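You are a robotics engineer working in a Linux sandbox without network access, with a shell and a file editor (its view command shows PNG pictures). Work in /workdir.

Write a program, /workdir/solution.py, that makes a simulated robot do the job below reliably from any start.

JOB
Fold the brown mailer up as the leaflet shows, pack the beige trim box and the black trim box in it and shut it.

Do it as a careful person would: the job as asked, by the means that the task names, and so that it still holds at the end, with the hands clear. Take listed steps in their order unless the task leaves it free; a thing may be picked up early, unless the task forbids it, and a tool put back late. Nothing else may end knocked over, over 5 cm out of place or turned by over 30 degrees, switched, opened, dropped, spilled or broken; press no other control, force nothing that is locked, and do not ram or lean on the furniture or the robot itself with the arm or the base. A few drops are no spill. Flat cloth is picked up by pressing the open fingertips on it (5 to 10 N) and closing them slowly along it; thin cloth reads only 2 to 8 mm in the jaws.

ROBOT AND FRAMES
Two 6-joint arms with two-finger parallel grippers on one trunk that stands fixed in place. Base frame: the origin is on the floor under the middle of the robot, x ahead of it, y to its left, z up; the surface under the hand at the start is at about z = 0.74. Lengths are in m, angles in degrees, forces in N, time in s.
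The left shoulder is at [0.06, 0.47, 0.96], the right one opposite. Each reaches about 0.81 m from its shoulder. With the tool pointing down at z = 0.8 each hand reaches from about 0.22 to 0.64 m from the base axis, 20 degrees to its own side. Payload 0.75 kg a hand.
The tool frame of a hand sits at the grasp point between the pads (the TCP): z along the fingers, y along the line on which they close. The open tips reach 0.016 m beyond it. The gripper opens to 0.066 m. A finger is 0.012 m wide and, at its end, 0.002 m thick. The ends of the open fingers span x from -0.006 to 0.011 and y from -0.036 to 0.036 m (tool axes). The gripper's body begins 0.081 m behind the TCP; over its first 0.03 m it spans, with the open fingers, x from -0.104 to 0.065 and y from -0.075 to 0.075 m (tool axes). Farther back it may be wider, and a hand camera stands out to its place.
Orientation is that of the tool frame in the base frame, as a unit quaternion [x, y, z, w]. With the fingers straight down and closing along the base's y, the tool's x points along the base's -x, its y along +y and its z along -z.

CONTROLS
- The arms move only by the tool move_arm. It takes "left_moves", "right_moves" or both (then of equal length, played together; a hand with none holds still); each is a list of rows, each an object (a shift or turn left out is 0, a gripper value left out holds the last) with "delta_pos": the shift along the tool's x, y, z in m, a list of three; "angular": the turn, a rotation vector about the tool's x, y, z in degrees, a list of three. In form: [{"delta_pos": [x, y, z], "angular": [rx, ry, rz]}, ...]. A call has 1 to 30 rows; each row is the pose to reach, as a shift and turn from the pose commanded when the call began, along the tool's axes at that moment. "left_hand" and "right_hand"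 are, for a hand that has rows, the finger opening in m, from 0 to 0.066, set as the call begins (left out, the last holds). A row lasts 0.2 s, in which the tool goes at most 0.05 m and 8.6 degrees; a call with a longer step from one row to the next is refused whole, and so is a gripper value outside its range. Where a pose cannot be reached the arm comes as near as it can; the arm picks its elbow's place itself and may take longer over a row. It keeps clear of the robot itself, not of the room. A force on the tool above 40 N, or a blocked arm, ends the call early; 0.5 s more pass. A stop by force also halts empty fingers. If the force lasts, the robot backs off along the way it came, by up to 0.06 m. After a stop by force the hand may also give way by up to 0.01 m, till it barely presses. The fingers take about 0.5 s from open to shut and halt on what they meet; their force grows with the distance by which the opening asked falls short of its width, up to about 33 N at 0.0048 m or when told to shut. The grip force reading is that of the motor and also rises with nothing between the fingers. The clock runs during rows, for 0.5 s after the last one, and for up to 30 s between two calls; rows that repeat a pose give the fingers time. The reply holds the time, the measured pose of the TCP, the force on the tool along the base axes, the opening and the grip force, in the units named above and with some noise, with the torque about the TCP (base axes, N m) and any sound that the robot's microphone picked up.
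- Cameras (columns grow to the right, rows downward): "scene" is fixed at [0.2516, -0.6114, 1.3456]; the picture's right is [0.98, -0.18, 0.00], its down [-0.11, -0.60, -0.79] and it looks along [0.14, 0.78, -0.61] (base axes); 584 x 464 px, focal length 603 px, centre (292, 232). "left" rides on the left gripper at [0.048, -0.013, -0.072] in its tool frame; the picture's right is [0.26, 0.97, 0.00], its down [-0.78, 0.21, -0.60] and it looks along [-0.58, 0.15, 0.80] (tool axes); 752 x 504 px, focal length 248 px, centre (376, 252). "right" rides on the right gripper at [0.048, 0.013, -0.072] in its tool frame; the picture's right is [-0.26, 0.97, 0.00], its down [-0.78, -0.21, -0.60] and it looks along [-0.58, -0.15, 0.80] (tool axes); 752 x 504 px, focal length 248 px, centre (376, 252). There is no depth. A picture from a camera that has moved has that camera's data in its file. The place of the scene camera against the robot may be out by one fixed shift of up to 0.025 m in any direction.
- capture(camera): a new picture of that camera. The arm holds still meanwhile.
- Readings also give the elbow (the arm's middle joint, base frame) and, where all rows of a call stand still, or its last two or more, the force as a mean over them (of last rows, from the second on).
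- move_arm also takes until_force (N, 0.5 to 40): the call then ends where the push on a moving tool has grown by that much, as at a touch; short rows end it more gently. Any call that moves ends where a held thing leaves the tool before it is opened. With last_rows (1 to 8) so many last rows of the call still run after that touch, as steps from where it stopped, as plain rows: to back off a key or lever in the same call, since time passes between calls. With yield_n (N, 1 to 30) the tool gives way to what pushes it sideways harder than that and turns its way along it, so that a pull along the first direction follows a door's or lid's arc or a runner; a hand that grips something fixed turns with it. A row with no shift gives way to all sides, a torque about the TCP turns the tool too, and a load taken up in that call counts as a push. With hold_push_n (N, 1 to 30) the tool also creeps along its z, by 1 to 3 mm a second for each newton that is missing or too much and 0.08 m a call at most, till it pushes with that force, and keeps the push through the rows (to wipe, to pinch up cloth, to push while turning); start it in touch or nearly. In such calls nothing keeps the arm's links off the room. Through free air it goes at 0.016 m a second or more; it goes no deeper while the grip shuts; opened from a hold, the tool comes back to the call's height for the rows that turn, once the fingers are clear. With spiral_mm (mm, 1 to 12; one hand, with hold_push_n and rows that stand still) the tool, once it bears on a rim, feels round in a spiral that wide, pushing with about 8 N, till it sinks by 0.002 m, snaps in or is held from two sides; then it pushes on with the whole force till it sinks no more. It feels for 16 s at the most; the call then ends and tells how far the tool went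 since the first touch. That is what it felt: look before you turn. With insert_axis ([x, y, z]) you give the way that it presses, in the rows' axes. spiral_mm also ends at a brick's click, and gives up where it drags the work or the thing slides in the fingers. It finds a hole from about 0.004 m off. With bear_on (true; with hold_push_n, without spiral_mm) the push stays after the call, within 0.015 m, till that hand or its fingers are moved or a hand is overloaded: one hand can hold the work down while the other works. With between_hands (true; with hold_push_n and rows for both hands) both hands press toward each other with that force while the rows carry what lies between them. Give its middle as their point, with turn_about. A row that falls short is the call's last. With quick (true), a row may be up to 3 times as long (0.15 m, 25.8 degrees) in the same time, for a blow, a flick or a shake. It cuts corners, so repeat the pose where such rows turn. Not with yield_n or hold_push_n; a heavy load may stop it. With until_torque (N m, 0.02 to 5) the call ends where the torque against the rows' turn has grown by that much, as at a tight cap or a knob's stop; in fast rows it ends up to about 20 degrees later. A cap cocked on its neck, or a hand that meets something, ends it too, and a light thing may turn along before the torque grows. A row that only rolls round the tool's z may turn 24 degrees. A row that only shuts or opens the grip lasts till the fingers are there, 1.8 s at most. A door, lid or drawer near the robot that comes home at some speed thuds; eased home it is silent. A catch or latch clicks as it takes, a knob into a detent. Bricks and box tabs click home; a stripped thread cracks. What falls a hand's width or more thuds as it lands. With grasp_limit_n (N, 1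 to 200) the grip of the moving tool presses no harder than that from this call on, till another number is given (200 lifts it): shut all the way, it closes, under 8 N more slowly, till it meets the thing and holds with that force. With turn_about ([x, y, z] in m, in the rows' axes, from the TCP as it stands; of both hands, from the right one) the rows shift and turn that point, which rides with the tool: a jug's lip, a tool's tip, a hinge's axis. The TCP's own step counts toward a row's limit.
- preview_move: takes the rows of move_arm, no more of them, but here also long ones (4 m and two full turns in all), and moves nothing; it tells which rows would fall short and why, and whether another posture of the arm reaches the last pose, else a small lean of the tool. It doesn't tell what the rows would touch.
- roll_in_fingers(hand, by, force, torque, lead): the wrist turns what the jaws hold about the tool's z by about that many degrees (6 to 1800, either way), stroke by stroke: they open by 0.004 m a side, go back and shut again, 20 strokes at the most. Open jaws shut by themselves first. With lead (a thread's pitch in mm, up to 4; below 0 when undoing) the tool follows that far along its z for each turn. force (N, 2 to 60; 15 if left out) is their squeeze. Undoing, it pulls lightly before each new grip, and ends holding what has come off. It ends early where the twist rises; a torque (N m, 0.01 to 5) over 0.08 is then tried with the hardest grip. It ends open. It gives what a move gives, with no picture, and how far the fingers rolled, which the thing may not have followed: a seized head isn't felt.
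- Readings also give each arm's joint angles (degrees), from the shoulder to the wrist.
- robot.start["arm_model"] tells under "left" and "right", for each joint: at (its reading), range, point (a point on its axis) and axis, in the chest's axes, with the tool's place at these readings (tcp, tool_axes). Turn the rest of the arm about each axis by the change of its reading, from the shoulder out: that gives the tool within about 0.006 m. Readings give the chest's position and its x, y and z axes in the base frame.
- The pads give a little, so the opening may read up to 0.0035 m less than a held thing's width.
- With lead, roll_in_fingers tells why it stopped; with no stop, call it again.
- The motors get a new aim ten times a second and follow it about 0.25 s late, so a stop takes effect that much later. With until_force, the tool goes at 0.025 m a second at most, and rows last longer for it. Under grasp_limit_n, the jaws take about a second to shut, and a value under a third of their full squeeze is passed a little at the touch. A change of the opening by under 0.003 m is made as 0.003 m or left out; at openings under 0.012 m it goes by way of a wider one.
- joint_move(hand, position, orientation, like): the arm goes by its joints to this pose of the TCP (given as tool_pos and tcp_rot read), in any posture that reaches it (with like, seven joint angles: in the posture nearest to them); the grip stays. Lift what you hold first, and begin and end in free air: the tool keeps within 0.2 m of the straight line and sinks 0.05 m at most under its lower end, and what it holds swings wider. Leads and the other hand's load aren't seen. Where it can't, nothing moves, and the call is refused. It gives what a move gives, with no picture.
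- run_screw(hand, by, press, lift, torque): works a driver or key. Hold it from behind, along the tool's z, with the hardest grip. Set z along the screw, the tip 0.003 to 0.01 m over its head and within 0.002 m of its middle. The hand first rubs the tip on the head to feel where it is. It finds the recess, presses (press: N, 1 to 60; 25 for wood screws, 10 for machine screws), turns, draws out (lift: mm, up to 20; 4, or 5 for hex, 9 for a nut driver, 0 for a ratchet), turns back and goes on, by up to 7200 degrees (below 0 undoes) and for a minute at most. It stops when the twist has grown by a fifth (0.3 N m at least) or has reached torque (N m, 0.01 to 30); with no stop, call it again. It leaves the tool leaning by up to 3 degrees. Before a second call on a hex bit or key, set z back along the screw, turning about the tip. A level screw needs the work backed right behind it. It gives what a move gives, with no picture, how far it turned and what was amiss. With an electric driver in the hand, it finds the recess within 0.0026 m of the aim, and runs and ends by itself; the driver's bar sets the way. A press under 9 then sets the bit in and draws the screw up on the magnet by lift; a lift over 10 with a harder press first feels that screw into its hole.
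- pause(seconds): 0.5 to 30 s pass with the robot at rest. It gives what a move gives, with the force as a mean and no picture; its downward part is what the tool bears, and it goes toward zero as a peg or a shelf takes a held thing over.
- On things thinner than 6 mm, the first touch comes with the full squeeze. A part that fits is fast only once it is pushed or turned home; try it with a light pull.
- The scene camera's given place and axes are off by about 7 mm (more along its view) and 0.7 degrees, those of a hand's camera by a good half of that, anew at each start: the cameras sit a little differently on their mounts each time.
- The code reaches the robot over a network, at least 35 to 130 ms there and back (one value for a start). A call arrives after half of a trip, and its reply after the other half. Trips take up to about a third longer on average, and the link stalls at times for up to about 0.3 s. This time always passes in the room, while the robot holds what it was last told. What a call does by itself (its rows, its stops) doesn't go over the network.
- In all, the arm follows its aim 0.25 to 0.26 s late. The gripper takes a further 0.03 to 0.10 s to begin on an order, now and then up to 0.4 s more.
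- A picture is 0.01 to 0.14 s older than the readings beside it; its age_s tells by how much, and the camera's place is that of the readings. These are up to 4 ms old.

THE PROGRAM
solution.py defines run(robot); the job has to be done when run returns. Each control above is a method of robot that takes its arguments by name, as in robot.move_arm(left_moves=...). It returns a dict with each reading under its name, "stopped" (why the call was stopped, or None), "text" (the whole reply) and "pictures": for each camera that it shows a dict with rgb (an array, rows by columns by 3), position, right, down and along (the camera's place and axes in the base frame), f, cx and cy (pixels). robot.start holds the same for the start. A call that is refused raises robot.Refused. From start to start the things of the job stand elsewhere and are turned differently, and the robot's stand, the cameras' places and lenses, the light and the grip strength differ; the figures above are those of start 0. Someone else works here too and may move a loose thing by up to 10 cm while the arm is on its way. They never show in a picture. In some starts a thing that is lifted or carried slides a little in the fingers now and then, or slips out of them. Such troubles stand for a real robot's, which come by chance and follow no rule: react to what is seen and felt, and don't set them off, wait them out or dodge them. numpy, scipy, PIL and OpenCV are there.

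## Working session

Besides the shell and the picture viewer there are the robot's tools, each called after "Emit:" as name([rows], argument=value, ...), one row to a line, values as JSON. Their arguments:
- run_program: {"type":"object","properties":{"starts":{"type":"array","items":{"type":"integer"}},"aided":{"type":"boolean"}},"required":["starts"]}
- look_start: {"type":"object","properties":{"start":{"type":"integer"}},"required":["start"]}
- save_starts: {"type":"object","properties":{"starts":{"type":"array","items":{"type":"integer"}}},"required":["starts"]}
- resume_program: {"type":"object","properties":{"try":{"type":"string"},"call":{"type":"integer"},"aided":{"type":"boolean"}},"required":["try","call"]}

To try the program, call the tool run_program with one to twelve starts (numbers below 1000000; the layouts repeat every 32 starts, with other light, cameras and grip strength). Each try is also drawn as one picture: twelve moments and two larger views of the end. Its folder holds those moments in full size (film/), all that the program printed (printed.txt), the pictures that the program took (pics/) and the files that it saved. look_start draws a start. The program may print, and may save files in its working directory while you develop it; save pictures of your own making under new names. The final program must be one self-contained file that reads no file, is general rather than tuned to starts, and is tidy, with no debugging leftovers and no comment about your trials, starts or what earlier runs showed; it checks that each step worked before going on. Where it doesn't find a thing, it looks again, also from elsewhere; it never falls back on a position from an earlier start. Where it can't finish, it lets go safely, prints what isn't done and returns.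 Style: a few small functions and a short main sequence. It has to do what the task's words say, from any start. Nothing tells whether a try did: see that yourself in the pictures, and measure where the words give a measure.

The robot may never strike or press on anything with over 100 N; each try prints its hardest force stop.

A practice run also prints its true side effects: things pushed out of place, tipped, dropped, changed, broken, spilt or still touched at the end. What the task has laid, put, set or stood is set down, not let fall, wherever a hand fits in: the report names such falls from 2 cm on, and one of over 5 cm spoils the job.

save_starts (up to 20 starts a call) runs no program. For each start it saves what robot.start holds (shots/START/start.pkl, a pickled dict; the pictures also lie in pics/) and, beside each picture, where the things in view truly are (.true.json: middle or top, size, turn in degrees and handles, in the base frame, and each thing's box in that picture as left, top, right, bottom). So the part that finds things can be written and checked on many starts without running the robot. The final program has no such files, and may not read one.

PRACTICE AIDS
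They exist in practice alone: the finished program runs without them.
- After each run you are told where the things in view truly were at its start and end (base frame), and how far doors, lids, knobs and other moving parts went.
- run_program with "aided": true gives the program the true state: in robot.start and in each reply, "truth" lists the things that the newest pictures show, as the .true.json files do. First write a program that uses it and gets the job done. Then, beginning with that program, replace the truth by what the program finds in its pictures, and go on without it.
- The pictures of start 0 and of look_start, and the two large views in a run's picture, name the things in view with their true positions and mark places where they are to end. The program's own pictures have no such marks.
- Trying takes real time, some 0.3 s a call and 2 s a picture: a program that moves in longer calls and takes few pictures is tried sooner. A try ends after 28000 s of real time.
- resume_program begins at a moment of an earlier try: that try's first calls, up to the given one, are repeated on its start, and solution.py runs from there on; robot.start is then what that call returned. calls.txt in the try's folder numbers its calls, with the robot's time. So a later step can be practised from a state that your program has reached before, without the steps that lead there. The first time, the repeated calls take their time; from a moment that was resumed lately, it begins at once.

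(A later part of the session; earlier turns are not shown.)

```bash
cd /workdir; cat dev/prim.py dev/seq.py
```

```text
def pinch_up(a,h,edge,e,sg,press=15,grip=7,top=35,lean=0,gap=5,astep=8,dwell=0):
    """edge (u,v), outward direction e; sg: sign of the tool's y at the outer finger"""
    P,D=a.P,a.D; e3=D(*e,0); ax=np.cross(e3,[0,0,1]); c,s=cs(lean)
    R0=tool(-s*ax-[0,0,c],sg*e3); R0=vr(-ax*2.3)@R0
    a.point(h,[2.5,-sg*17,16]); at=P(*edge,0)+e3*(gap-50)
    a.to(h,at+[0,0,30],R0,66); a.to(h,at+[0,0,10]); a.go(h,at,step=3,quiet=True)
    a.go(h,at+[0,0,2],F=[0,0,-press],quiet=True)
    a.path({h:[(a.ctip(h),R0,[0,0,-press])]*3},hands={h:0},grasp_limit_n=grip,tag=f'shut {press} {grip} {top} {gap} {astep}')
    g=a.r[h+'_opening']*1000; a.point(h,[2.5,-sg*g/2,16]); b=a.ctip(h)
    a.go(h,b,vr(ax*top)@R0,F=[0,0,-press],tag=f'up',astep=astep,quick=astep>8)
    if dwell: a.pause(dwell)
    a.go(h,b+[0,0,2],hand=a.r[h+'_opening']*1000+4,quiet=True); a.go(h,b+[0,0,40],R0,quiet=True)
def press(a,h,u,v,N,R=None,hand=None,hi=60):
    P=a.P
    a.go(h,P(u,v,hi),R,hand,quiet=True);a.to(h,P(u,v,12)); a.go(h,P(u,v,1),step=3,quiet=True); a.go(h,P(u,v,3),F=[0,0,-N],tag='press')
def lean(a,az,t,y):
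    """wrist lies towards azimuth az (mailer frame, from +u), t degrees off vertical; y hint in the mailer frame"""
    (c,s),(ct,st)=cs(az),cs(t); return tool(-a.D(c*st,s*st,ct),a.D(*y))
def lift(a,h,d=40,hand=None):
    a.go(h,a.tip(h)+[0,0,3],quiet=True); a.go(h,a.tip(h)+[0,0,d],hand=hand,quiet=True)
def via(a,h,*poses,hand=None,free=True,tag='via',**kw):
    q=ik(h,*a.aim[h]); out=[]
    for p,R in poses:
        q2=ik(h,p-R@a.off[h],R)
        if q2 is None: log('UNREACH',p); raise SystemExit
        for t in np.linspace(0,1,int(abs(q2-q).max()/4)+2)[1:]:
            x,X=fk(h,q+(q2-q)*t); out.append((x+X@a.off[h],X))
        q=q2
    a.path({h:out},hands={} if hand is None else {h:hand},free=free,tag=tag,step=45,astep=8,**kw)
def drag(a,x,y,yaw,N=5):
    P,D=a.P,a.D; at={'left':(-130,0),'right':(150,0)}; R={'left':lean(a,200,15,(0,1,0)),'right':lean(a,-20,22,(0,-1,0))}
    for h in H: a.point(h,[2.5,0,16]); via(a,h,(P(*at[h],50),R[h]),hand=0)
    a.path({h:[(P(*at[h],12),R[h])] for h in H},free=True,quiet=True); a.path({h:[(P(*at[h],2),R[h])] for h in H},step=3,quiet=True)
    a.path({h:[(P(*at[h],2),R[h],[0,0,-N])] for h in H},tag='press')
    c0=a.c(); y0=a.T['brown mailer']['yaw']; p0={h:a.ctip(h) for h in H}; d=np.array([x,y,740])-c0
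    def to(h,t): return c0+d*t+vr([0,0,(yaw-y0)*t])@(p0[h]-c0)
    a.path({h:[(to(h,t),R[h],(to(h,t)-to(h,t-.1))/np.linalg.norm(to(h,t)-to(h,t-.1))*N*.5+[0,0,-N]) for t in np.linspace(.25,1,4)] for h in H},tag='drag',step=40)
    a.path({h:[(a.tip(h)+[0,0,40],R[h])] for h in H},tag='up')
def orient(a,az,t,roll):
    c,s=cs(az); return lean(a,az,t,(s,-c,0))@rz(np.radians(roll))
def jaws(a,s,t,p=0): return vr(a.D(p,0,0))@lean(a,90-90*s,t,(-1,0,0))
def on(a,ang,n,u,v,w):
    R,t=frames({**a.A,**ang})[n]; return a.P(*(R@[u,v,w]+t))
def hold(a,h,u,v,R,N=22,hand=0,hi=100):
    a.point(h,TIP); via(a,h,(a.P(u,v,hi),R),hand=hand,free=False); press(a,h,u,v,N,hi=25)
def park(a,h):
    s=-1 if h=='left' else 1; a.point(h,TIP)
    a.go(h,a.tip(h)+[0,0,3],quiet=True); p=a.tip(h); p[2]=max(p[2],830); a.go(h,p,quiet=True)
    via(a,h,(a.P(s*190,-20,130),lean(a,90-90*s,8,(-1,0,0))),free=False,tag='park')
def pinches(a):
    P=a.P
    for h,u,v,n,k in (('right',217.5,0,'innerR',(22,13,36)),('left',-217.5,0,'innerL',(22,13,40)),('left',-133.5,-80,'fearL',(16,8,38)),('left',-133.5,82,'bearL',(16,8,38))):
        s=np.sign(u); a.point(h,TIP); via(a,h,(P(u-s*28,v,60),jaws(a,s,0)),free=False)
        pinch_up(a,h,(u,v),(s,0),-s,*k,astep=8,dwell=1); log('set',n,a.A[n])
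        if h=='right': park(a,h)
def thrust(a,e,az):
    P,D=a.P,a.D
    a.point('left',[2.5,33,16]); via(a,'left',(P(-170,e*92,45),lean(a,az,60,(-1,0,0))),hand=66,free=False)
    hold(a,'right',*((10,-10,lean(a,-30,27,(0,-1,0))) if e>0 else (45,20,lean(a,0,27,(-1,0,0)))),25,hi=60)
    a.to('left',P(-142,e*92,10)); a.go('left',P(-110,e*95,5),step=8,quiet=True)
    a.path({'left':[(P(u,e*96,w),a.aim['left'][1],D(f,0,0)) for u,w,f in ((-95,3,0),(-87,3,2),(-80,4,4),(-74,7,4))]},step=3,tag='in')
def back1(a):
    P,D=a.P,a.D; thrust(a,1,180)
    def at(th,u,r,az=0,t=60,N=0,push=0): c,s=cs(th); return P(u,54.1+r*c+1.5*s,r*s+1.3-1.3*c),lean(a,180-az,t,(0,s,-c)),D(push,-s*N,c*N)
    a.path({'left':[at(th,-75,40,12*np.sin(np.radians(th))**3,N=3,push=2*(th<50)) for th in (20,30,45,60,75,90,98)]},step=4,tag='sweep')
    a.pause(1); a.path({'left':[at(t,-78,38,11) for t in (80,60,48)]+[at(45,-165,42,11)]},tag='back'); park(a,'right')
def front(a):
    P,D=a.P,a.D; thrust(a,-1,172)
    def at(th,u,t,az,N=0,push=0,r=44): c,s=cs(th); d=1.3+6*s; return P(u,-54.1-r*c-d*s,1.3+r*s-d*c),lean(a,az,t,(-1,0,0)),D(push,s*N,c*N)
    a.path({'left':[at(*k,N=3,push=2*(k[0]<50)) for k in ((20,-74,60,172),(30,-73,60,174),(45,-72,58,178),(60,-72,55,180),(75,-72,52,180),(88,-72,50,180))]},step=4,tag='sweep')
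    a.path({'left':[at(60,-72,50,180),at(30,-68,50,180),at(30,-20,50,180)]},tag='shift')
    for th in (60,90,105,120,135,148): a.path({'left':[at(th,-20,50,180,N=4)]},step=6,tag=str(th))
    a.pause(2)
    a.path({'left':[at(th,-20,50,180) for th in (130,110,90,65)]+[(P(-60,-85,90),lean(a,180,45,(-1,0,0)))]},tag='back')
    park(a,'right')
def tower(a,keys,wait):
    P=a.P; a.point('left',TIP)
    def at(th,u,r,d,t): c,s=cs(th); return P(u,54.1+r*c+d*s,r*s-d*c),orient(a,180,t,-90)
    th=a.A['back']
    via(a,'left',(P(-190,0,130),orient(a,180,50,-90)),at(th,-165,190,45,70),hand=0,free=False)
    a.path({'left':[at(th,-45,190,45,70)]+[at(*k) for k in keys]},tag='tower',step=15); a.pause(wait)
    a.path({'left':[at(*k) for k in keys[-2:0:-1]+((68,-45,190,20,65),(68,-170,190,20,65))]},tag='back')
def back2(a):
    hold(a,'right',146,0,lean(a,0,30,(0,1,0)),hi=60)
    tower(a,((65,-45,190,16,68),(90,-45,190,10,60),(115,-35,180,5,48),(135,-25,160,3,40),(145,-22,150,2,38)),2)
    park(a,'left'); park(a,'right')
def ears(a,s,top=140):
    P,D=a.P,a.D; h,o=H[s>0],H[s<0]; az=90-90*s
    hold(a,o,-s*45,-12,lean(a,180-az,30,(0,s,0)),20); a.point(h,TIP)
    for e,n in ((1,'bear'),(-1,'fear')):
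        n+='LR'[s>0]
        def at(ph,d,r=36,b=22,N=0):
            R=orient(a,az-s*8*(ph>120),50,s*90) if e>0 else orient(a,az,50,s*60)
            return on(a,{n:ph},n,s*(85+r),e*(54.1+b),-d),R,a.Rm()@frames({**a.A,n:ph})[n][0][:,2]*N
        via(a,h,(P(s*180,e*60,90),at(0,0)[1]),at(0,22,70,40)[:2],hand=0,free=False)
        a.path({h:[at(0,22,b=30)]+[at(k,4.5,N=2) for k in range(15,top+1,15)]},tag=n,step=8); a.pause(1)
        a.path({h:[at(k,5) for k in (110,90,60)]+[(P(s*165,e*30,75),at(0,0)[1])]},tag='out')
    park(a,h)
    if s<0: park(a,o)
def inside(a,o,N=20):
    s=1 if o=='right' else -1
    hold(a,o,s*28,0,orient(a,90-130*s,23,180),N,hi=110)
def ear_press(a,o,N=14,t=70):
    P,D=a.P,a.D; s=1 if o=='right' else -1; a.point(o,TIP); R=lean(a,90-90*s,t,(0,-s,0))
    a.go(o,a.tip(o)+[0,0,3],quiet=True); a.go(o,a.tip(o)+[0,0,100],quiet=True)
    via(a,o,(P(s*135,-15,120),orient(a,90-90*s,45,s*90)),(P(s*100,-5,105),R),hand=66,free=False)
    a.to(o,P(s*50,0,84)); a.go(o,P(s*50,0,67),step=4,F=[0,0,-N],tag='on')
    for g in (52,38,24): a.go(o,a.ctip(o),F=[0,0,-N],hand=g,grasp_limit_n=12,tag='draw')
def fat(a,s,v,al,r,t,N=0,M=0): c,sn=cs(al); return a.P(s*(88+r*c+2*sn),v,r*sn),jaws(a,s,t),a.D(-s*(N*c+M*sn),0,M*c)
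def flap(a,s,v=-8):
    P,D=a.P,a.D; h,o=H[s>0],H[s<0]
    a.point(h,TIP); via(a,h,(P(s*234,v,60),jaws(a,s,32)),hand=0,free=False,grasp_limit_n=200)
    a.to(h,P(s*232,v,5)); a.go(h,P(s*215,v,4),step=6,F=D(-s*1,0,0),tag='in')
    a.path({h:[fat(a,s,v,*k) for k in ((12,122,32,1.5),(25,117,36,1.5),(40,104,44),(55,80,52),(70,60,55,0,2),(87,52,55,0,2))]},step=8,tag='raise'); a.pause(1)
    a.path({h:[fat(a,s,v,65,54,55),fat(a,s,v,40,58,58)]},tag='ease')
def flap2(a,s,v=-5,grip=15):
    P,D=a.P,a.D; h,o=H[s>0],H[s<0]
    def roll(keys):
        for u,w,t,p,g,F in keys:
            a.point(h,[2.5,-s*g/2,16]); a.go(h,P(s*u,v,w),jaws(a,s,t,p),hand=g,F=D(0,0,-F),tag=f'roll {u} {w}')
            if a.tip(h)[2]-a.ctip(h)[2]>18: a.save(); raise SystemExit
    a.path({h:[fat(a,s,v,*k) for k in ((60,58,55),(80,56,55,0,1))]},step=8,tag='raise')
    roll(((104,54,55,0,22,0),(101,50,52,0,44,1),(95,47,32,4,44,4),(91,44,15,16,44,5),(91,38,3,24,44,5),(91,28,0,25,44,4),(91,27,0,25,32,3),(91,27,0,25,22,2)))
    a.point(h,TIP); a.go(h,P(s*85,v,27),hand=0,grasp_limit_n=grip,tag='pinch'); a.pause(1); a.cap(h)
    a.go(h,a.ctip(h),hand=0,grasp_limit_n=33,tag='pinch'); a.pause(1)
def rock(a,o,e,N,gs,u=60,v=-2):
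    P,D=a.P,a.D; s=1 if o=='right' else -1; Re=vr(D(-e*7,0,0))@lean(a,90-90*s,70,(0,-s,0)); w=64+6*abs(e)
    a.go(o,P(s*u,v,w+12),Re,hand=66,quiet=True); a.go(o,P(s*u,v,w+2),F=[0,0,-N],step=4,tag=f'on {e}')
    for g in gs: a.go(o,P(s*u,v,w),F=D(0,-e*2,-N),hand=g,tag=f'draw {e}')
def rolls(a,s,keys,v=-5):
    P,D=a.P,a.D; h=H[s>0]
    for u,w,t,p,g,F,I in keys:
        a.point(h,[2.5,-s*g/2,16]); a.go(h,P(s*u,v,w),jaws(a,s,t,p),hand=g,F=D(-s*I,0,-F),tag=f'roll {u} {w} {t} {g} {F}',step=6)
        if a.tip(h)[2]-a.ctip(h)[2]>18: a.save(); raise SystemExit
def stand(a):
    P,D=a.P,a.D; h='left'; a.point(h,TIP)
    def at(th,u,r,d,t): c,s=cs(th); return P(u,54.1+r*c+d*s,r*s-d*c),orient(a,180,t,-90)
    via(a,h,(P(-190,0,130),orient(a,180,50,-90)),at(55,-165,190,45,68),hand=0,free=False,grasp_limit_n=200)
    a.path({h:[at(55,-45,190,45,68),at(65,-45,190,16,68),at(92,-45,190,10,60)]},tag='tower',step=15)
    a.path({h:[at(70,-45,190,20,65),at(70,-170,190,20,65)]},tag='back')
    R=orient(a,210,45,-90)
    via(a,h,(P(-190,0,130),orient(a,180,50,-90)),(P(-50,-105,80),R),free=False)
    a.path({h:[(P(-45,-95,45),R),(P(-45,-59,45),R,D(0,2,0))]},step=8,tag='front')
    a.path({h:[(P(-45,-85,50),R),(P(-100,-100,100),R)]},tag='off')
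def flap_up(a,s,v=-5):
    P,D=a.P,a.D; h=H[s>0]
    a.point(h,TIP); via(a,h,(P(s*234,v,60),jaws(a,s,32)),hand=0,free=False,grasp_limit_n=200)
    a.to(h,P(s*232,v,5)); a.go(h,P(s*215,v,4),step=6,F=D(-s*1,0,0),tag='in')
    a.path({h:[fat(a,s,v,*k) for k in ((12,122,32,1.5),(25,117,36,1.5),(40,104,44),(55,80,52),(70,60,55,0,2),(80,56,58,0,2))]},step=8,tag='raise')
def flap_in(a,s,v=-5):
    P,D=a.P,a.D; h=H[s>0]
    rolls(a,s,((100,54,62,0,26,0,1),(97,52,64,0,52,0,1),(90,50,64,0,52,0,2),(90,36,64,0,52,1,3),(90,25,65,0,52,2,3),(90,36,67,0,40,3,3),(89,43,69,0,30,6,3),(89,41,70,0,30,16,4),(89,39,70,0,30,28,7),
      (89,45,57,2,22,24,3),(89,50,43,5,15,22,2),(89,51,28,12,15,20,1),(89,48,14,20,15,18,0),(89,44,3,25,12,16,0)),v)
    a.point(h,TIP); a.go(h,P(s*85,v,42),jaws(a,s,0,25),hand=0,grasp_limit_n=10,F=[0,0,-14],tag='pinch')
    a.go(h,P(s*85,v,22),F=[0,0,-14],tag='wipe',step=2); a.pause(.5)
    a.go(h,P(s*83,v,24),hand=15,tag='open'); a.go(h,P(s*83,v,52),tag='rise')
    a.go(h,P(s*85,v,52),hand=0,grasp_limit_n=12,F=[0,0,-12],tag='pinch'); a.pause(1)
    a.go(h,P(s*85,v,55),hand=30,tag='open'); a.go(h,P(s*85,v,100),tag='rise')
def flap_lift(a,s,v=-5,top=85):
    P,D=a.P,a.D; h=H[s>0]
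    a.point(h,[2.5,-s*15,16]); via(a,h,(P(s*234,v,60),jaws(a,s,35)),hand=30,free=False,grasp_limit_n=200)
    a.to(h,P(s*232,v,5)); a.path({h:[(P(s*213,v,4),jaws(a,s,35)),(P(s*197,v,24),jaws(a,s,38))]},step=6,tag='in')
    a.point(h,TIP)
    def at(al,ps,r=42): return P(s*(88.2+70*cs(al)[0]+r*cs(ps)[0]),v,1.3+70*cs(al)[1]+r*cs(ps)[1]),jaws(a,s,90-ps)
    a.go(h,*at(0,50),hand=0,grasp_limit_n=15,tag='grip'); a.pause(.5)
    a.path({h:[at(*k) for k in ((15,52),(30,56),(45,64),(60,74),(72,82))]},step=8,tag='lift'); a.pause(1)
    a.path({h:[at(*k) for k in ((60,74),(45,64))]},step=10,tag='ease')
    a.go(h,*at(42,62,75),hand=20,tag='off')
    via(a,h,(P(s*215,v,110),jaws(a,s,45)),free=False)
    a.path({h:[fat(a,s,v,*k) for k in ((22,95,50),(35,62,52),(55,58,55),(80,56,58,0,2))]},hands={h:0},step=10,tag='raise')
def unhold(a,o,s):
    a.point(o,TIP); a.go(o,a.tip(o)+[0,0,2],hand=24,quiet=True); a.go(o,a.tip(o)+[0,0,35],quiet=True)
def clamp(a,s,v=-22,t=20,N=20):
    P=a.P; o=H[s>0]; a.point(o,TIP); R=jaws(a,s,t,18)
    via(a,o,(P(s*100,v,110),R),hand=30,free=False); a.to(o,P(s*85,v,72)); a.go(o,P(s*85,v,59),quiet=True)
    a.go(o,P(s*85,v,59),hand=0,grasp_limit_n=12,quiet=True); a.go(o,P(s*85,v,58),F=[0,0,-N],tag='clamp')
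def wing(a,s,g=12,start=True):
    P,D=a.P,a.D; h=H[s>0]; n='wing'+'LR'[s>0]; R=orient(a,90-90*s,55,0)
    def at(ps,d=3,N=0):
        k=min(ps/90,1); return on(a,{n:ps,'lid':0},n,s*(77+44-6*k),117.1+44+18*k,-d),R,a.Rm()@frames({**a.A,n:ps})[n][0][:,2]*N
    a.point(h,[2.5,s*34,16])
    if start: via(a,h,(P(s*200,10,170),R),(P(s*175,75,160),R),at(0,d=22)[:2],hand=66,free=False,grasp_limit_n=200)
    a.to(h,at(0,d=16)[0])
    a.path({h:[at(k,N=2) for k in range(0,61,15)]},step=5,tag='sweep')
    a.path({h:[at(k,N=2) for k in range(75,136,15)]},step=8,tag='sweep')
    a.point(h,TIP); a.go(h,on(a,{},'lid',s*42,177,g/2),hand=g,tag='pinch'); a.pause(1)
    a.go(h,on(a,{},'lid',s*46,177,24),hand=60,tag='open'); a.go(h,on(a,{},'lid',s*120,215,30),tag='out',step=10); a.pause(2)
    via(a,h,(P(s*190,-10,170),lean(a,90-90*s,15,(-1,0,0))),free=False)
def flipped(a,p): return vr(a.D(p,0,0))@lean(a,0,0,(1,0,0))
def inside2(a,o,u,v=-3,N=20):
    P=a.P; s=1 if o=='right' else -1; a.point(o,TIP); R=flipped(a,15)
    via(a,o,(P(s*170,-60,150),lean(a,90-90*s,10,(0,-s,0))),(P(s*150,-50,130),R),(P(u,v-22,100),R),hand=0,free=False,grasp_limit_n=200)
    a.to(o,P(u,v,14)); a.go(o,P(u,v,2),step=3,quiet=True); a.go(o,P(u,v,5),F=[0,0,-N],tag='press')
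def outside(a,o):
    P=a.P; s=1 if o=='right' else -1; a.point(o,TIP); p=a.loc(a.tip(o))
    a.go(o,a.tip(o)+[0,0,3],quiet=True); a.go(o,P(p[0],p[1]-22,100),quiet=True); a.go(o,P(s*150,-50,130),quiet=True)
    via(a,o,(P(s*170,-60,150),lean(a,90-90*s,10,(0,-s,0))),(P(s*190,-20,140),lean(a,90-90*s,10,(-1,0,0))),free=False)
def slide(a,x,y,yaw=-90,s=1):
    P=a.P; h=H[s>0]; a.point(h,TIP); R=jaws(a,s,2,25)
    via(a,h,(P(s*150,-50,130),R),(P(s*85,-40,85),R),hand=24,free=False); a.to(h,P(s*85,-34,75)); a.go(h,P(s*85,-24,40),quiet=True)
    a.go(h,P(s*85,-24,40),hand=0,grasp_limit_n=15,tag='grip'); Q=vr([0,0,yaw-a.T['brown mailer']['yaw']])
    a.go(h,np.array([x,y,740])+Q@(P(s*85,-24,40)-a.c()),Q@R,tag='slide',step=15)
    a.go(h,a.ctip(h),hand=24,tag='open'); a.go(h,a.ctip(h)+[0,0,45]+a.D(0,-20,0),tag='up'); a.go(h,P(s*150,-50,130),quiet=True)
def pack(a,b,u):
    P=a.P; h='right'; a.point(h,TIP); c=np.r_[np.array(b['centre'][:2])*1000,745]
    def grasp(yaw): return vr([0,0,yaw-90-a.T['brown mailer']['yaw']])@flipped(a,13)
    Rs=[grasp(b['yaw']+k) for k in (0,180)]
    R=min(Rs,key=lambda R:abs(ik(h,c-R@TIP,R)[5]+60))
    via(a,h,(c+[0,0,90],R),hand=66,free=False,grasp_limit_n=200); a.to(h,c+[0,0,30]); a.go(h,c,step=8,tag='down')
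    a.go(h,c,hand=0,grasp_limit_n=8,tag='grip'); a.go(h,c+[0,0,110],tag='lift')
    R=flipped(a,13); via(a,h,(P(160,-40,125),R),(P(u,-22,100),R),tag='carry'); a.to(h,P(u,-6,60)); a.to(h,P(u,5,25)); a.go(h,P(u,6,7),step=4,tag='set')
    a.go(h,a.ctip(h),hand=47,tag='open'); a.path({h:[(P(u,2,40),R),(P(u,-22,100),R),(P(160,-40,125),R)]},tag='out')
def mast(a,o,N=8):
    P=a.P; s=1 if o=='right' else -1; a.point(o,TIP); R=orient(a,90-90*s,25,0); p=on(a,{},'tuck',s*28,262,1.3)
    via(a,o,(P(s*190,-20,220),lean(a,90-90*s,15,(-1,0,0))),(p+a.D(s*40,0,55),R),hand=50,free=False,grasp_limit_n=200); a.to(o,p+a.D(s*12,0,30)); a.go(o,p,quiet=True)
    a.go(o,p,hand=0,grasp_limit_n=20,tag='mast'); a.go(o,P(s*28,58,207),F=[0,0,-N],tag='mast')
def unmast(a,o):
    P=a.P; s=1 if o=='right' else -1
    a.go(o,P(s*28,54,209),quiet=True); a.go(o,a.ctip(o),hand=50,tag='unmast'); a.go(o,P(s*70,54,265),quiet=True)
    via(a,o,(P(s*190,-20,220),lean(a,90-90*s,15,(-1,0,0))),free=False)
def lidpt(a,lam,om,u,r=35,d=3):
    (c,s),(c2,s2)=cs(lam),cs(om); return a.P(u,54.1-104.6*s-r*s2+d*c2,64.3+104.6*c+r*c2+d*s2)
def shut(a,s=1,u=20):
    P,D=a.P,a.D; o,h=H[s>0],H[s<0]; a.point(h,TIP); a.point(o,TIP)
    R=jaws(a,s,47); via(a,o,(P(s*115,-5,105),R),hand=0,free=False,grasp_limit_n=200); a.to(o,P(s*83,-5,76)); a.go(o,P(s*83,-5,68),step=3,quiet=True); a.go(o,P(s*83,-5,69),F=[0,0,-11],tag='hold')
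    def at(lam,om,p,r=38,d=4,N=0): c,sn=cs(om); return lidpt(a,lam,om,s*u,r,d),jaws(a,-s,15-p*.9 if p else 15-lam/6,p),D(0,-c*N,-sn*N)
    via(a,h,(P(-s*100,40,270),jaws(a,-s,15,0)),(P(s*u,78,245),jaws(a,-s,15,0)),hand=0,free=False); a.to(h,at(0,0,0,d=24)[0])
    for k in (((0,0,0,38,12),(15,15,0,38,8),(30,30,0)),((45,45,0),(60,60,0)),((75,75,0),(88,90,14)),((87,110,16,38,4,3),(87,120,18,38,4,3)),((86,135,20,38,4,3),),((84,150,22,36,5,3),(80,158,22,35,6,3)),((70,161,22,35,6,3),),((60,161,22,35,6,3),),((48,158,22,35,6,2),(50,165,22,35,6,2)),((58,171,22,35,6,2),),((66,175,22,35,6,2),)):
        a.path({h:[at(*x) for x in k]},step=8,tag=str(k[-1][:2]))
    a.cap(h); R=jaws(a,-s,0,0)
    a.go(h,a.ctip(h)+D(0,-15,10),tag='off'); a.path({h:[(P(0,-65,135),jaws(a,-s,0,10)),(P(0,-30,130),R)]},tag='over')
    a.path({h:[(P(0,-32,95),R),(P(0,-40,70),R)]},step=5,tag='down'); a.go(h,P(0,-40,67),F=[0,0,-6],tag='press'); a.pause(1)
    lift(a,h); lift(a,o); a.pause(5); a.cap(h); a.cap(o); a.cap('scene'); log(a.ang(True))
def side(a,s,lam,om,u=58,r=22,t=92):
    (c,sn),(c2,s2)=cs(lam),cs(om); d=np.array([0,-s2,c2]); tip=np.array([s*u,54.1-104.6*sn,64.3+104.6*c])+r*d
    ct,st=cs(t); z=-(np.array([s*st,0,0])+ct*d); x=d-z*(d@z); x/=np.linalg.norm(x)
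    return a.P(*tip),a.Rm()@np.c_[x,np.cross(z,x),z]
def edge(a,s):
    P=a.P; h=H[s>0]; a.point(h,TIP); lam=a.A['back']+a.A['lid']-90; om=lam+a.A.get('tuck',0)
    via(a,h,(P(s*190,0,170),orient(a,90-90*s,40,180)),side(a,s,lam,om,160),hand=40,free=False,grasp_limit_n=200); a.to(h,side(a,s,lam,om,90)[0]); a.to(h,side(a,s,lam,om)[0])
    a.go(h,a.ctip(h),hand=0,grasp_limit_n=25,tag='edge')
def shut2(a):
    P,D=a.P,a.D; s=-1; o,h='right','left'; a.point(o,TIP)
    R=jaws(a,1,47); via(a,o,(P(115,-5,105),R),hand=0,free=False,grasp_limit_n=200); a.to(o,P(83,-5,76)); a.go(o,P(83,-5,68),step=3,quiet=True); a.go(o,P(83,-5,69),F=[0,0,-11],tag='hold')
    edge(a,s)
    for k in ((6,30),(10,70),(20,110),(35,145),(48,165),(56,172),(62,174),(67,175)): a.go(h,*side(a,s,*k),tag=str(k),step=8)
    a.cap(h)
    a.go(h,a.ctip(h)+D(0,-3,0),hand=8,tag='open'); a.go(h,a.ctip(h)+D(-40,0,0),tag='out',step=10); a.pause(2); a.cap(h); a.go(h,a.ctip(h)+D(-60,0,40),tag='out')
    R=jaws(a,-1,20,0)
    via(a,h,(P(-150,-20,170),orient(a,180,50,0)),(P(-20,-30,140),R),hand=0,free=False)
    a.path({h:[(P(-20,-32,95),R),(P(-20,-38,70),R)]},step=5,tag='down'); a.go(h,P(-20,-38,67),F=[0,0,-6],tag='press'); a.pause(1)
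    lift(a,h,60); lift(a,o); a.pause(5); a.cap(h); a.cap(o); a.cap('scene'); log(a.ang(True))
def top_hold(a,o,N=12,u=85,v=-5):
    P=a.P; s=1 if o=='right' else -1; a.point(o,TIP)
    R=jaws(a,s,47); via(a,o,(P(s*115,v,105),R),hand=0,free=False,grasp_limit_n=200); a.to(o,P(s*u,v,76)); a.go(o,P(s*u,v,68),step=3,quiet=True); a.go(o,P(s*u,v,69),F=[0,0,-N],tag='hold')
def tuck(a,keys=((0,20),(-4,40),(-8,58),(-12,75),(-16,93))):
    P,D=a.P,a.D; h='left'; a.point(h,TIP)
    def at(lam,om,r=30,u=-15): return lidpt(a,lam,om,u,r,0),vr(D(om,0,0))@orient(a,180,16,0)
    lam=a.A['back']+a.A['lid']-90; om=lam+a.A.get('tuck',0)
    via(a,h,(P(-190,-20,220),lean(a,180,15,(-1,0,0))),at(lam,om,85,-40),hand=50,free=False,grasp_limit_n=200); a.to(h,at(lam,om,65,-25)[0]); a.go(h,*at(lam,om),quiet=True)
    a.go(h,a.ctip(h),hand=0,grasp_limit_n=25,tag='grip')
    for k in keys: a.go(h,*at(*k),tag=str(k),step=8)
    a.pause(1); a.go(h,*at(-3,48),tag='back'); a.go(h,a.ctip(h),hand=30,tag='open'); a.go(h,*at(-3,48,80),tag='out'); a.pause(1)
def cradle(a,u=10,g=44):
    P,D=a.P,a.D; h='left'
    def at(lam,om,p,r=40,d=1.3): return lidpt(a,lam,om,u,r,d),vr(D(p,0,0))@orient(a,180,15,0)
    sg=-np.sign((a.Rm().T@at(0,0,0)[1])[1,1]); a.point(h,[2.5,sg*g/2,16])
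    lam=a.A['back']+a.A['lid']-90; om=lam+a.A['tuck']
    via(a,h,(lidpt(a,lam,om,u,75,30),at(0,0,0)[1]),hand=g,free=False,grasp_limit_n=200); a.to(h,*at(lam,om,0,48,d=14))
    for k in ((0,52,0,48),(4,68,0,48),(5,85,0,48),(5,102,0,47),(8,118,3,45))+tuple((l,l+t,p,(g*cs(l-p)[0]-1.8)/cs(t)[1]) for l,t,p in ((20,110,5),(32,110,10),(45,110,16),(55,111,20),(61,110,22),(67,107,22),(72,104,22))):
        a.go(h,*at(*k),tag=str(k),step=6)
    a.cap(h)
    p=a.ctip(h)-a.aim[h][1][:,1]*sg*g; a.point(h,[2.5,-sg*33,16]); a.go(h,p,vr(D(10,0,0))@orient(a,180,15,0),hand=66,tag='let go')
    def lid(lam,p): c,s=cs(lam); return P(u,54.1-75*s+1.3*c,64.3+75*c+1.3*s),vr(D(p,0,0))@orient(a,180,15,0)
    for k in ((75,5),(83,0),(90,-3)): a.go(h,*lid(*k),tag=str(k),step=4)
    a.go(h,*lid(90,-3),F=[0,0,-5],tag='press'); a.pause(1); lift(a,h,60); lift(a,'right'); a.pause(5); a.cap(h); a.cap('right'); a.cap('scene'); log(a.ang(True))
```

```bash
cd /workdir; cat dev/base.py; cat rs.sh o.sh mont.py; ls runs | tail -8; ls runs/081*/ ; cat dev/clear.py old/ev.py
```

```text
import numpy as np, pickle, cv2
np.set_printoptions(suppress=True,precision=2,linewidth=200)
H=('left','right')
_f=open('out.txt','w')
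def log(*a): print(*a,file=_f,flush=True)
def fmt(v,n=0): return '('+' '.join(f'{x:.{n}f}' for x in v)+')'
def pose(r,h): return np.array(r[h+'_tool_pos'])*1000, Rot.from_quat(r[h+'_tcp_rot']).as_matrix()
def tool(z,y):
    z=np.array(z,float);z/=np.linalg.norm(z);y=np.array(y,float);y=y-z*(y@z);y/=np.linalg.norm(y)
    return np.c_[np.cross(y,z),y,z]
def cs(a): return np.cos(np.radians(a)),np.sin(np.radians(a))
def rv(R): return Rot.from_matrix(R).as_rotvec(degrees=True)
def vr(v): return Rot.from_rotvec(v,degrees=True).as_matrix()
TIP=np.array([2.5,0,16])
BAND=np.array([.08,.52,.38,.15,.2,.3]); KP=np.array([80,230,235,50,70,28.])
OFF={'left':np.array([1.87,0.27,0.16,-3.36,-1.91,1.22]),'right':np.array([-2.45,0.58,-1.35,4.23,3.96,-1.21])}
SHORT={'front wall':'front','back wall':'back','lid':'lid','tuck flap':'tuck'}
for n,s_ in (('left','L'),('right','R')):
    for k,v in {'front ear':'fear','back ear':'bear','outer wall':'outer','wall top':'top','inner wall':'inner','lid wing':'wing'}.items(): SHORT[n+' '+k]=v+s_
Z3=np.zeros(3)
def bend(h,q,pt,F):
    _,_,o,ax=fk(h,q,True); return np.degrees(np.cross(ax,pt-o)@F/1000/KP)
class A:
    def __init__(s,robot):
        s.robot=robot; s.r=robot.start; s.log=[]
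        s.cmd={h:pose(s.r,h) for h in H}; s.off={h:TIP for h in H}
        s.aim={h:s.true(h) for h in H}; s.dir={h:np.zeros(6) for h in H}; s.q={h:jq(s.r,h) for h in H}; s.F={h:Z3 for h in H}; s.b={h:np.zeros(6) for h in H}
        s.T={}; s.A={}; s.shown={}; s.upd(s.r); s.bias={h:np.zeros(6) for h in H}; s.n=0; s.states={}
        if 'STATE' in globals(): s.__dict__.update(pickle.loads(STATE))
    def keep(s):
        s.states[s.n]=pickle.dumps({k:getattr(s,k) for k in 'cmd off aim dir q F b T A bias n'.split()}); pickle.dump(s.states,open('states.pkl','wb'))
    def true(s,h): return fk(h,jq(s.r,h)+OFF[h])
    def upd(s,r):
        for t in r.get('truth',[]):
            s.T[t['name']]=t
            if t['name']=='trim box': s.boxes=[b for b in r['truth'] if b['name']=='trim box']
            if 'now' in t: s.A[SHORT[t['name'][13:]]]=t['now']
    def ang(s,full=False):
        m=s.T['brown mailer']; now=dict(s.A,M='%d,%d,%d/%d'%(*np.round(np.array(m['centre'])*1000),m['yaw'])+(' t%d'%m['tilt'] if m['tilt'] else ''))
        o=[f'{k}={v if k=="M" else round(v)}' for k,v in now.items() if (v!=s.shown.get(k) if k=='M' else abs(v-(0 if full else s.shown.get(k,0)))>0.9)]
        s.shown.update({k:v for k,v in now.items() if any(x.startswith(k+'=') for x in o)}); return ' '.join(o)
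    def near(s,lim=4):
        c=clearance({h:handpts(h,*s.true(h),s.r[h+'_opening']*1000,jq(s.r,h)+OFF[h]) for h in H},s.c(),s.Rm(),s.A,lim)
        return ' '.join(f'{k}:{v:.0f}' for k,v in c.items() if not(k[2]=='f' and s.F['left' if k[0]=='l' else 'right'][2]<-9))
    def cap(s,c,tag=''):
        r=s.robot.capture(camera=c); s.upd(r); s.n+=1; s.log.append(dict(tag=tag,cam=c,pic=r['pictures'][c],r={k:v for k,v in s.r.items() if k!='pictures'},truth=r.get('truth')))
        log(f'#{s.n} cap',c,tag,s.ang()); s.keep(); return r['pictures'][c]
    def save(s): pickle.dump(s.log,open('log.pkl','wb'))
    def pause(s,t):
        s.r=s.robot.pause(seconds=t); s.n+=1; s.upd(s.r); log(f'#{s.n} pause',t,*[l for l in s.r['text'].split('\n') if not any(l.startswith(p) for p in ('t:','left_','right_','chest','left joints','right joints','stops so'))],s.ang()); s.keep()
    def path(s,paths,step=30,astep=6,hands={},tag='',free=False,quiet=False,**kw):
        if free:
            paths={h:v+v[-1:] for h,v in paths.items()}
            for h in paths: s.q[h]=jq(s.r,h)
        n=len(next(iter(paths.values()))); rows={h:[] for h in paths}
        prev={h:(s.ctip(h),s.aim[h][1],s.F[h]) for h in paths}
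        for i in range(n):
            tg={h:(np.array(paths[h][i][0],float),paths[h][i][1],np.array(paths[h][i][2],float) if len(paths[h][i])>2 else Z3) for h in paths}
            k=int(max(max(1,np.ceil(np.linalg.norm(tg[h][0]-prev[h][0])/step-1e-6),np.ceil(np.linalg.norm(rv(prev[h][1].T@tg[h][1]))/astep-1e-6),np.ceil(np.linalg.norm(tg[h][2]-prev[h][2])/3.5-1e-6)) for h in paths))
            for h in paths:
                v=rv(prev[h][1].T@tg[h][1])
                for j in range(1,k+1):
                    R=prev[h][1]@vr(v*j/k); pt=prev[h][0]+(tg[h][0]-prev[h][0])*j/k; p=pt-R@s.off[h]; F=prev[h][2]+(tg[h][2]-prev[h][2])*j/k
                    qs=[ik(h,p,R,f) for f in (0,1)]
                    if qs[0] is None: log('UNREACH',h,p); s.save(); raise SystemExit
                    q=min(qs,key=lambda q:abs(q-OFF[h]-s.q[h]).sum())-OFF[h]; b=bend(h,q+OFF[h],pt,F)
                    s.dir[h]=np.clip(s.dir[h]+(q-s.q[h]+(b-s.b[h]))/0.15,-1,1); s.q[h]=q; s.b[h]=b
                    rows[h].append((fk(h,q-s.bias[h]+BAND*s.dir[h]+b),(p,R),F))
            prev=tg
        N=len(next(iter(rows.values())))
        for i in range(0,N,30):
            a={}
            for h in paths:
                p0,R0=s.cmd[h]
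                a[h+'_moves']=[dict(delta_pos=list(R0.T@(p-p0)/1000),angular=list(rv(R0.T@R))) for (p,R),_,_ in rows[h][i:i+30]]
                if h in hands: a[h+'_hand']=hands[h]/1000
            s.r=s.robot.move_arm(**a,**kw); s.upd(s.r); s.n+=1
            extra=[l for l in s.r['text'].split('\n') if not any(l.startswith(p) for p in ('t:','left_','right_','chest','left joints','right joints','stops so'))]
            for h in paths:
                s.cmd[h],s.aim[h],s.F[h]=rows[h][i:i+30][-1]
                if not quiet or extra: log(f'#{s.n}',tag,h[0],fmt(s.loc(s.tip(h))),'e'+fmt(s.Rm().T@(s.tip(h)-s.ctip(h))),'F'+fmt(s.Rm().T@s.r[h+'_wrist_force']),'W%.1f'%s.waist(h),*(['g%.1f'%(s.r[h+'_opening']*1000)] if h in hands or 1<s.r[h+'_opening']*1000<65.5 else []),*(['q'+fmt(s.q[h][3:])] if abs(s.q[h][4])<15 or abs(s.q[h][5])>155 else []),*extra,s.ang(),'|',s.near(2) if h==list(paths)[-1] else '')
                if 'short' in s.r['text']: log(s.q[h]); s.save(); raise SystemExit
            if s.r['stopped']:
                for h in H: s.cmd[h]=pose(s.r,h); s.aim[h]=s.true(h); s.q[h]=jq(s.r,h); s.F[h]=Z3; s.b[h]=np.zeros(6)
            s.keep()
            if s.r['stopped']: break
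        if free and not s.r['stopped']:
            for h in paths: s.bias[h]+=0.7*np.clip(jq(s.r,h)-s.q[h],-1,1)
        s.keep(); return s.r
    def go(s,h,p,R=None,hand=None,F=Z3,**kw):
        return s.path({h:[(p,s.aim[h][1] if R is None else R,F)]},hands={} if hand is None else {h:hand},**kw)
    def to(s,h,p,R=None,hand=None,tol=1.5,**kw):
        s.go(h,p,R,hand,free=True,quiet=True,**kw)
        for i in range(2):
            if np.linalg.norm(s.tip(h)-p)<tol: break
            s.go(h,p,free=True,quiet=True)
    def waist(s,h):
        q=ik(h,*s.cmd[h])[0]; p=s.tip(h)-[60,470 if h=='left' else -470,0]
        return 80*np.radians(q-jq(s.r,h)[0])/np.hypot(*p[:2])*1000
    def tip(s,h):
        q,Q=s.true(h); return q+Q@s.off[h]
    def point(s,h,o): s.off[h]=np.array(o,float)
    def ctip(s,h):
        q,Q=s.aim[h]; return q+Q@s.off[h]
    def M(s): return getattr(s,'fix',None) or s.T['brown mailer']
    def freeze(s,on=True): s.fix=dict(s.T['brown mailer']) if on else None
    def Rm(s): return rz(np.radians(s.M()['yaw']))
    def c(s): return np.r_[np.array(s.M()['centre'][:2])*1000,740]
    def loc(s,p): return np.round(s.Rm().T@(p-s.c()),1)
    def P(s,u,v,w): return s.c()+s.Rm()@[u,v,w]
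    def D(s,u,v,w): return s.Rm()@[u,v,w]
#!/bin/bash
# rs.sh RUN CALL scripts
cd /workdir; r=$1; n=$2; shift 2
python3 -c "
import pickle,glob
print('STATE='+repr(pickle.load(open(glob.glob('runs/$r*/states.pkl')[0],'rb'))[$n]))" > dev/_state.py
./mk.sh dev/_state.py dev/prim.py "$@"
#!/bin/bash
d=$(ls -d /workdir/runs/* | tail -1); grep -v -E "^#[0-9]+ (via|park) . [^|]* W[-0-9.]+ (g[0-9.]+ )? \| *$" $d/out.txt | grep -v -E "^#[0-9]+ pause [0-9.]+ $" | sed -E 's/ [lr]\.f[+-]\/[a-zA-Z]+:-?[0-9]//g' | cut -c1-200 | tail -${1:-200}; tail -5 $d/printed.txt
import sys,glob
from PIL import Image, ImageDraw
# mont.py run cols scale names...
run=sorted(glob.glob(f'/workdir/runs/{sys.argv[1]}*'))[-1] if sys.argv[1]!='-' else sorted(glob.glob('/workdir/runs/*'))[-1]
cols=int(sys.argv[2]);sc=float(sys.argv[3]);fs=[]
for n in sys.argv[4:]:
    fs+=sorted(glob.glob(f'{run}/pics/{n}*.png')) or sorted(glob.glob(f'{run}/{n}*.png'))+sorted(glob.glob(f'{run}/{n}*.jpg'))
ims=[]
for f in fs:
    im=Image.open(f)
    if f.endswith('left.png') or f.endswith('right.png'): im=im.rotate(180)
    im=im.point(lambda v:int(255*(v/255)**0.7)).resize((int(im.width*sc),int(im.height*sc)),Image.LANCZOS)
    ImageDraw.Draw(im).text((4,4),f.split('/')[-1],fill=(255,255,0)); ims.append(im)
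W=max(i.width for i in ims);Hh=max(i.height for i in ims)
o=Image.new('RGB',(W*cols,Hh*((len(ims)+cols-1)//cols)))
for i,im in enumerate(ims): o.paste(im,((i%cols)*W,(i//cols)*Hh))
o.save('/workdir/pics/m.png')
076_start18
077_start18
078_start18
079_start18
080_start18
081_start18
081_start26
081_start8
runs/081_start18/:
calls.txt
film
film.png
out.txt
pics
pics.pkl
printed.txt
servo.pkl
solution.py
states.pkl

runs/081_start26/:
calls.txt
film
film.png
out.txt
pics
pics.pkl
printed.txt
servo.pkl
solution.py
states.pkl

runs/081_start8/:
calls.txt
film
film.png
out.txt
pics
pics.pkl
printed.txt
servo.pkl
solution.py
states.pkl
from scipy.spatial import cKDTree
import cv2
def _prism(secs,step=4):
    out=[]
    for (z0,*a),(z1,*b) in zip(secs,secs[1:]):
        for t in np.linspace(0,1,int(abs(z1-z0)/step)+2):
            x0,x1,y0,y1=np.array(a)*(1-t)+np.array(b)*t; xs=np.linspace(x0,x1,int(abs(x1-x0)/step)+2); ys=np.linspace(y0,y1,int(abs(y1-y0)/step)+2)
            X,Y=np.meshgrid(xs,ys); m=np.ones(X.shape,bool)
            if 0<t<1: m[1:-1,1:-1]=0
            out.append(np.c_[X[m],Y[m],X[m]*0+z0+(z1-z0)*t])
    return np.vstack(out)
FING=_prism([(16,-3.5,8.5,0,2),(-40,-21,25,5,24),(-60,-26,28,6,27),(-81,-18,20,6,26)],3)
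PARTS={'rail':_prism([(-81,-28,28,-76,76),(-105,-28,28,-76,76)]),'body':_prism([(-105,-38,22,-25,25),(-165,-38,25,-32,32),(-225,-25,25,-35,35)]),
 'd405':_prism([(-98,-104,-80,-25,25),(-122,-112,-40,-25,25),(-142,-85,-40,-25,25)])}
CAM=_prism([(-72,50,62,-10,10),(-84,25,67,-12,12),(-95,25,58,-12,12)])
def handpts(h,p,R,g,q=None):
    d={k:v for k,v in PARTS.items()}; d['cam']=CAM+[0,-13 if h=='left' else 13,0]
    d['f+']=FING+[0,g/2,0]; d['f-']=d['f+']*[1,-1,1]
    d={k:v@R.T+p for k,v in d.items()}
    if q is not None:
        J=fk(h,q,True)[2]; a,b=J[2],J[3]; t=np.linspace(0,1,40)[:,None]; ax=(b-a)/300; n1=np.cross(ax,[0,0,1]); n1/=np.linalg.norm(n1); n2=np.cross(ax,n1)
        d['arm']=np.vstack([a+(b-a)*t+28*(np.cos(f)*n1+np.sin(f)*n2) for f in np.arange(0,6.28,.4)])
    return d
_PP={}
for n,(_,_,_,poly) in PANELS.items():
    poly=np.array(poly,'f4'); g=np.mgrid[poly[:,0].min():poly[:,0].max():3,poly[:,1].min():poly[:,1].max():3].reshape(2,-1).T
    g=[q for q in g if cv2.pointPolygonTest(poly,tuple(map(float,q)),False)>0]
    for a,b in zip(poly,np.roll(poly,-1,0)): g+=list(np.linspace(a,b,int(np.linalg.norm(b-a)/2)+2))
    _PP[n]=np.c_[np.array(g),np.full(len(g),TH/2)]
def clearance(hands,c,Rm,ang,lim=12):
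    F=frames(ang); names=[];pts=[]
    for n,(R,t) in F.items(): pts.append((_PP[n]@R.T+t)@Rm.T+c); names+=[n]*len(_PP[n])
    T=cKDTree(np.vstack(pts)); out={}
    for h,d in hands.items():
        for k,v in d.items():
            dd,i=T.query(v,distance_upper_bound=lim+1.3)
            for j in np.where(np.isfinite(dd))[0]:
                key=f'{h[0]}.{k}/{names[i[j]]}'; out[key]=min(out.get(key,99),dd[j]-1.3)
            if k[0]!='f' and v[:,2].min()-740<lim: out[f'{h[0]}.{k}/table']=v[:,2].min()-740
            t=np.linalg.norm(np.maximum(v[:,[0,2]]-[170,840],0),axis=1).min()
            if t<25: out[f'{h[0]}.{k}/trunk']=t
    if len(hands)==2:
        for k,v in hands['left'].items():
            T=cKDTree(v)
            for m,w in hands['right'].items():
                t=T.query(w,distance_upper_bound=30)[0].min()
                if t<30: out[f'l.{k}/r.{m}']=t
    return out
exec(''.join(open(f'/workdir/dev/{n}.py').read() for n in ('kin0','model','clear')))
def cs(a): return np.cos(np.radians(a)),np.sin(np.radians(a))
def tool(z,y):
    z=np.array(z,float);z/=np.linalg.norm(z);y=np.array(y,float);y=y-z*(y@z);y/=np.linalg.norm(y)
    return np.c_[np.cross(y,z),y,z]
def lean(az,t,y):
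    (c,s),(ct,st)=cs(az),cs(t); return tool([-c*st,-s*st,-ct],y)
RM=rz(-np.pi/2)
def ev(tag,ang,*hs,xc=360,ycs=(60,150),lim=10):
    """hs: (hand, tip, R, opening, finger sign)"""
    s=f'{tag:12}'; far={}
    for yc in ycs:
        c=np.array([xc,yc,740.]); pts={}
        for h,tip,R,g,sg in hs:
            Rw=RM@R; p=c+RM@tip-Rw@[2.5,sg*g/2,16]; q=ik(h,p,Rw)
            if q is None: s+=f' {h[0]}:UNREACH'
            else: s+=f' {h[0]}:q3={q[2]:.0f},{q[3]:.0f},{q[4]:.0f},{q[5]:.0f}'
            pts[h]=handpts(h,p,Rw,g,q)
            if h=='right' and yc>=100:
                a=np.vstack(list(pts[h].values())); d=np.hypot(np.maximum(380-a[:,0],0),np.maximum(a[:,1]-(yc-395),0)).min()
                if d<50: far['up']=d
        for k,v in clearance(pts,c,RM,ang,lim).items(): far[k]=min(v,far.get(k,99))
        s+=' |'
    print(s,' '.join(f'{k}:{v:.0f}' for k,v in far.items()))
def pt(ang,name,u,v,w=0):
    R,t=frames(ang)[name]; return R@[u,v,w]+t
# fast clearance: 2-D distance fields per panel
from scipy.ndimage import distance_transform_edt
SDF={}
for n,(_,_,_,poly) in PANELS.items():
    m=np.zeros((700,700),'u1'); cv2.fillPoly(m,[np.round(np.array(poly)+350).astype('i4')],1); SDF[n]=distance_transform_edt(1-m).astype('f4')
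def gap(pts,F,skip=()):
    best=(99,'')
    for n,(R,t) in F.items():
        if n in skip: continue
        q=(pts-t)@R; m=abs(q[:,2]-1.3)<30
        if not m.any(): continue
        q=q[m]; i=np.clip(np.round(q[:,:2]+350).astype(int),0,699); d=np.hypot(SDF[n][i[:,1],i[:,0]],np.maximum(abs(q[:,2]-1.3)-1.3,0)).min()
        if d<best[0]: best=(d,n)
    return best
def local(h,tip,R,g=0,sg=0,cut=0):
    d=handpts(h,np.array(tip)-R@[2.5,sg*g/2,16],R,g); a=np.vstack(list(d.values()))
    return a[np.linalg.norm(a-tip,axis=1)>=cut]
def arm(h,tip,R,xc,ycs=(60,150),g=0,sg=0):
    """smallest q5, smallest q3, largest |q6|, or None"""
    qs=[ik(h,np.array([xc,yc,740.])+RM@tip-RM@R@[2.5,sg*g/2,16],RM@R) for yc in ycs]
    if any(q is None for q in qs): return None
    qs=np.array(qs); return qs[:,4].min(),qs[:,2].min(),abs(qs[:,5]).max(),abs(qs[:,3]).max()
def trunk(a,xc): return np.linalg.norm(np.maximum(np.c_[a[:,1]+xc-170,a[:,2]-100],0),axis=1).min()
def orient(az,t,roll):
    """roll 0: y horizontal, D405 on top"""
    c,s=cs(az); R=lean(az,t,(s,-c,0)); return R@rz(np.radians(roll))
```

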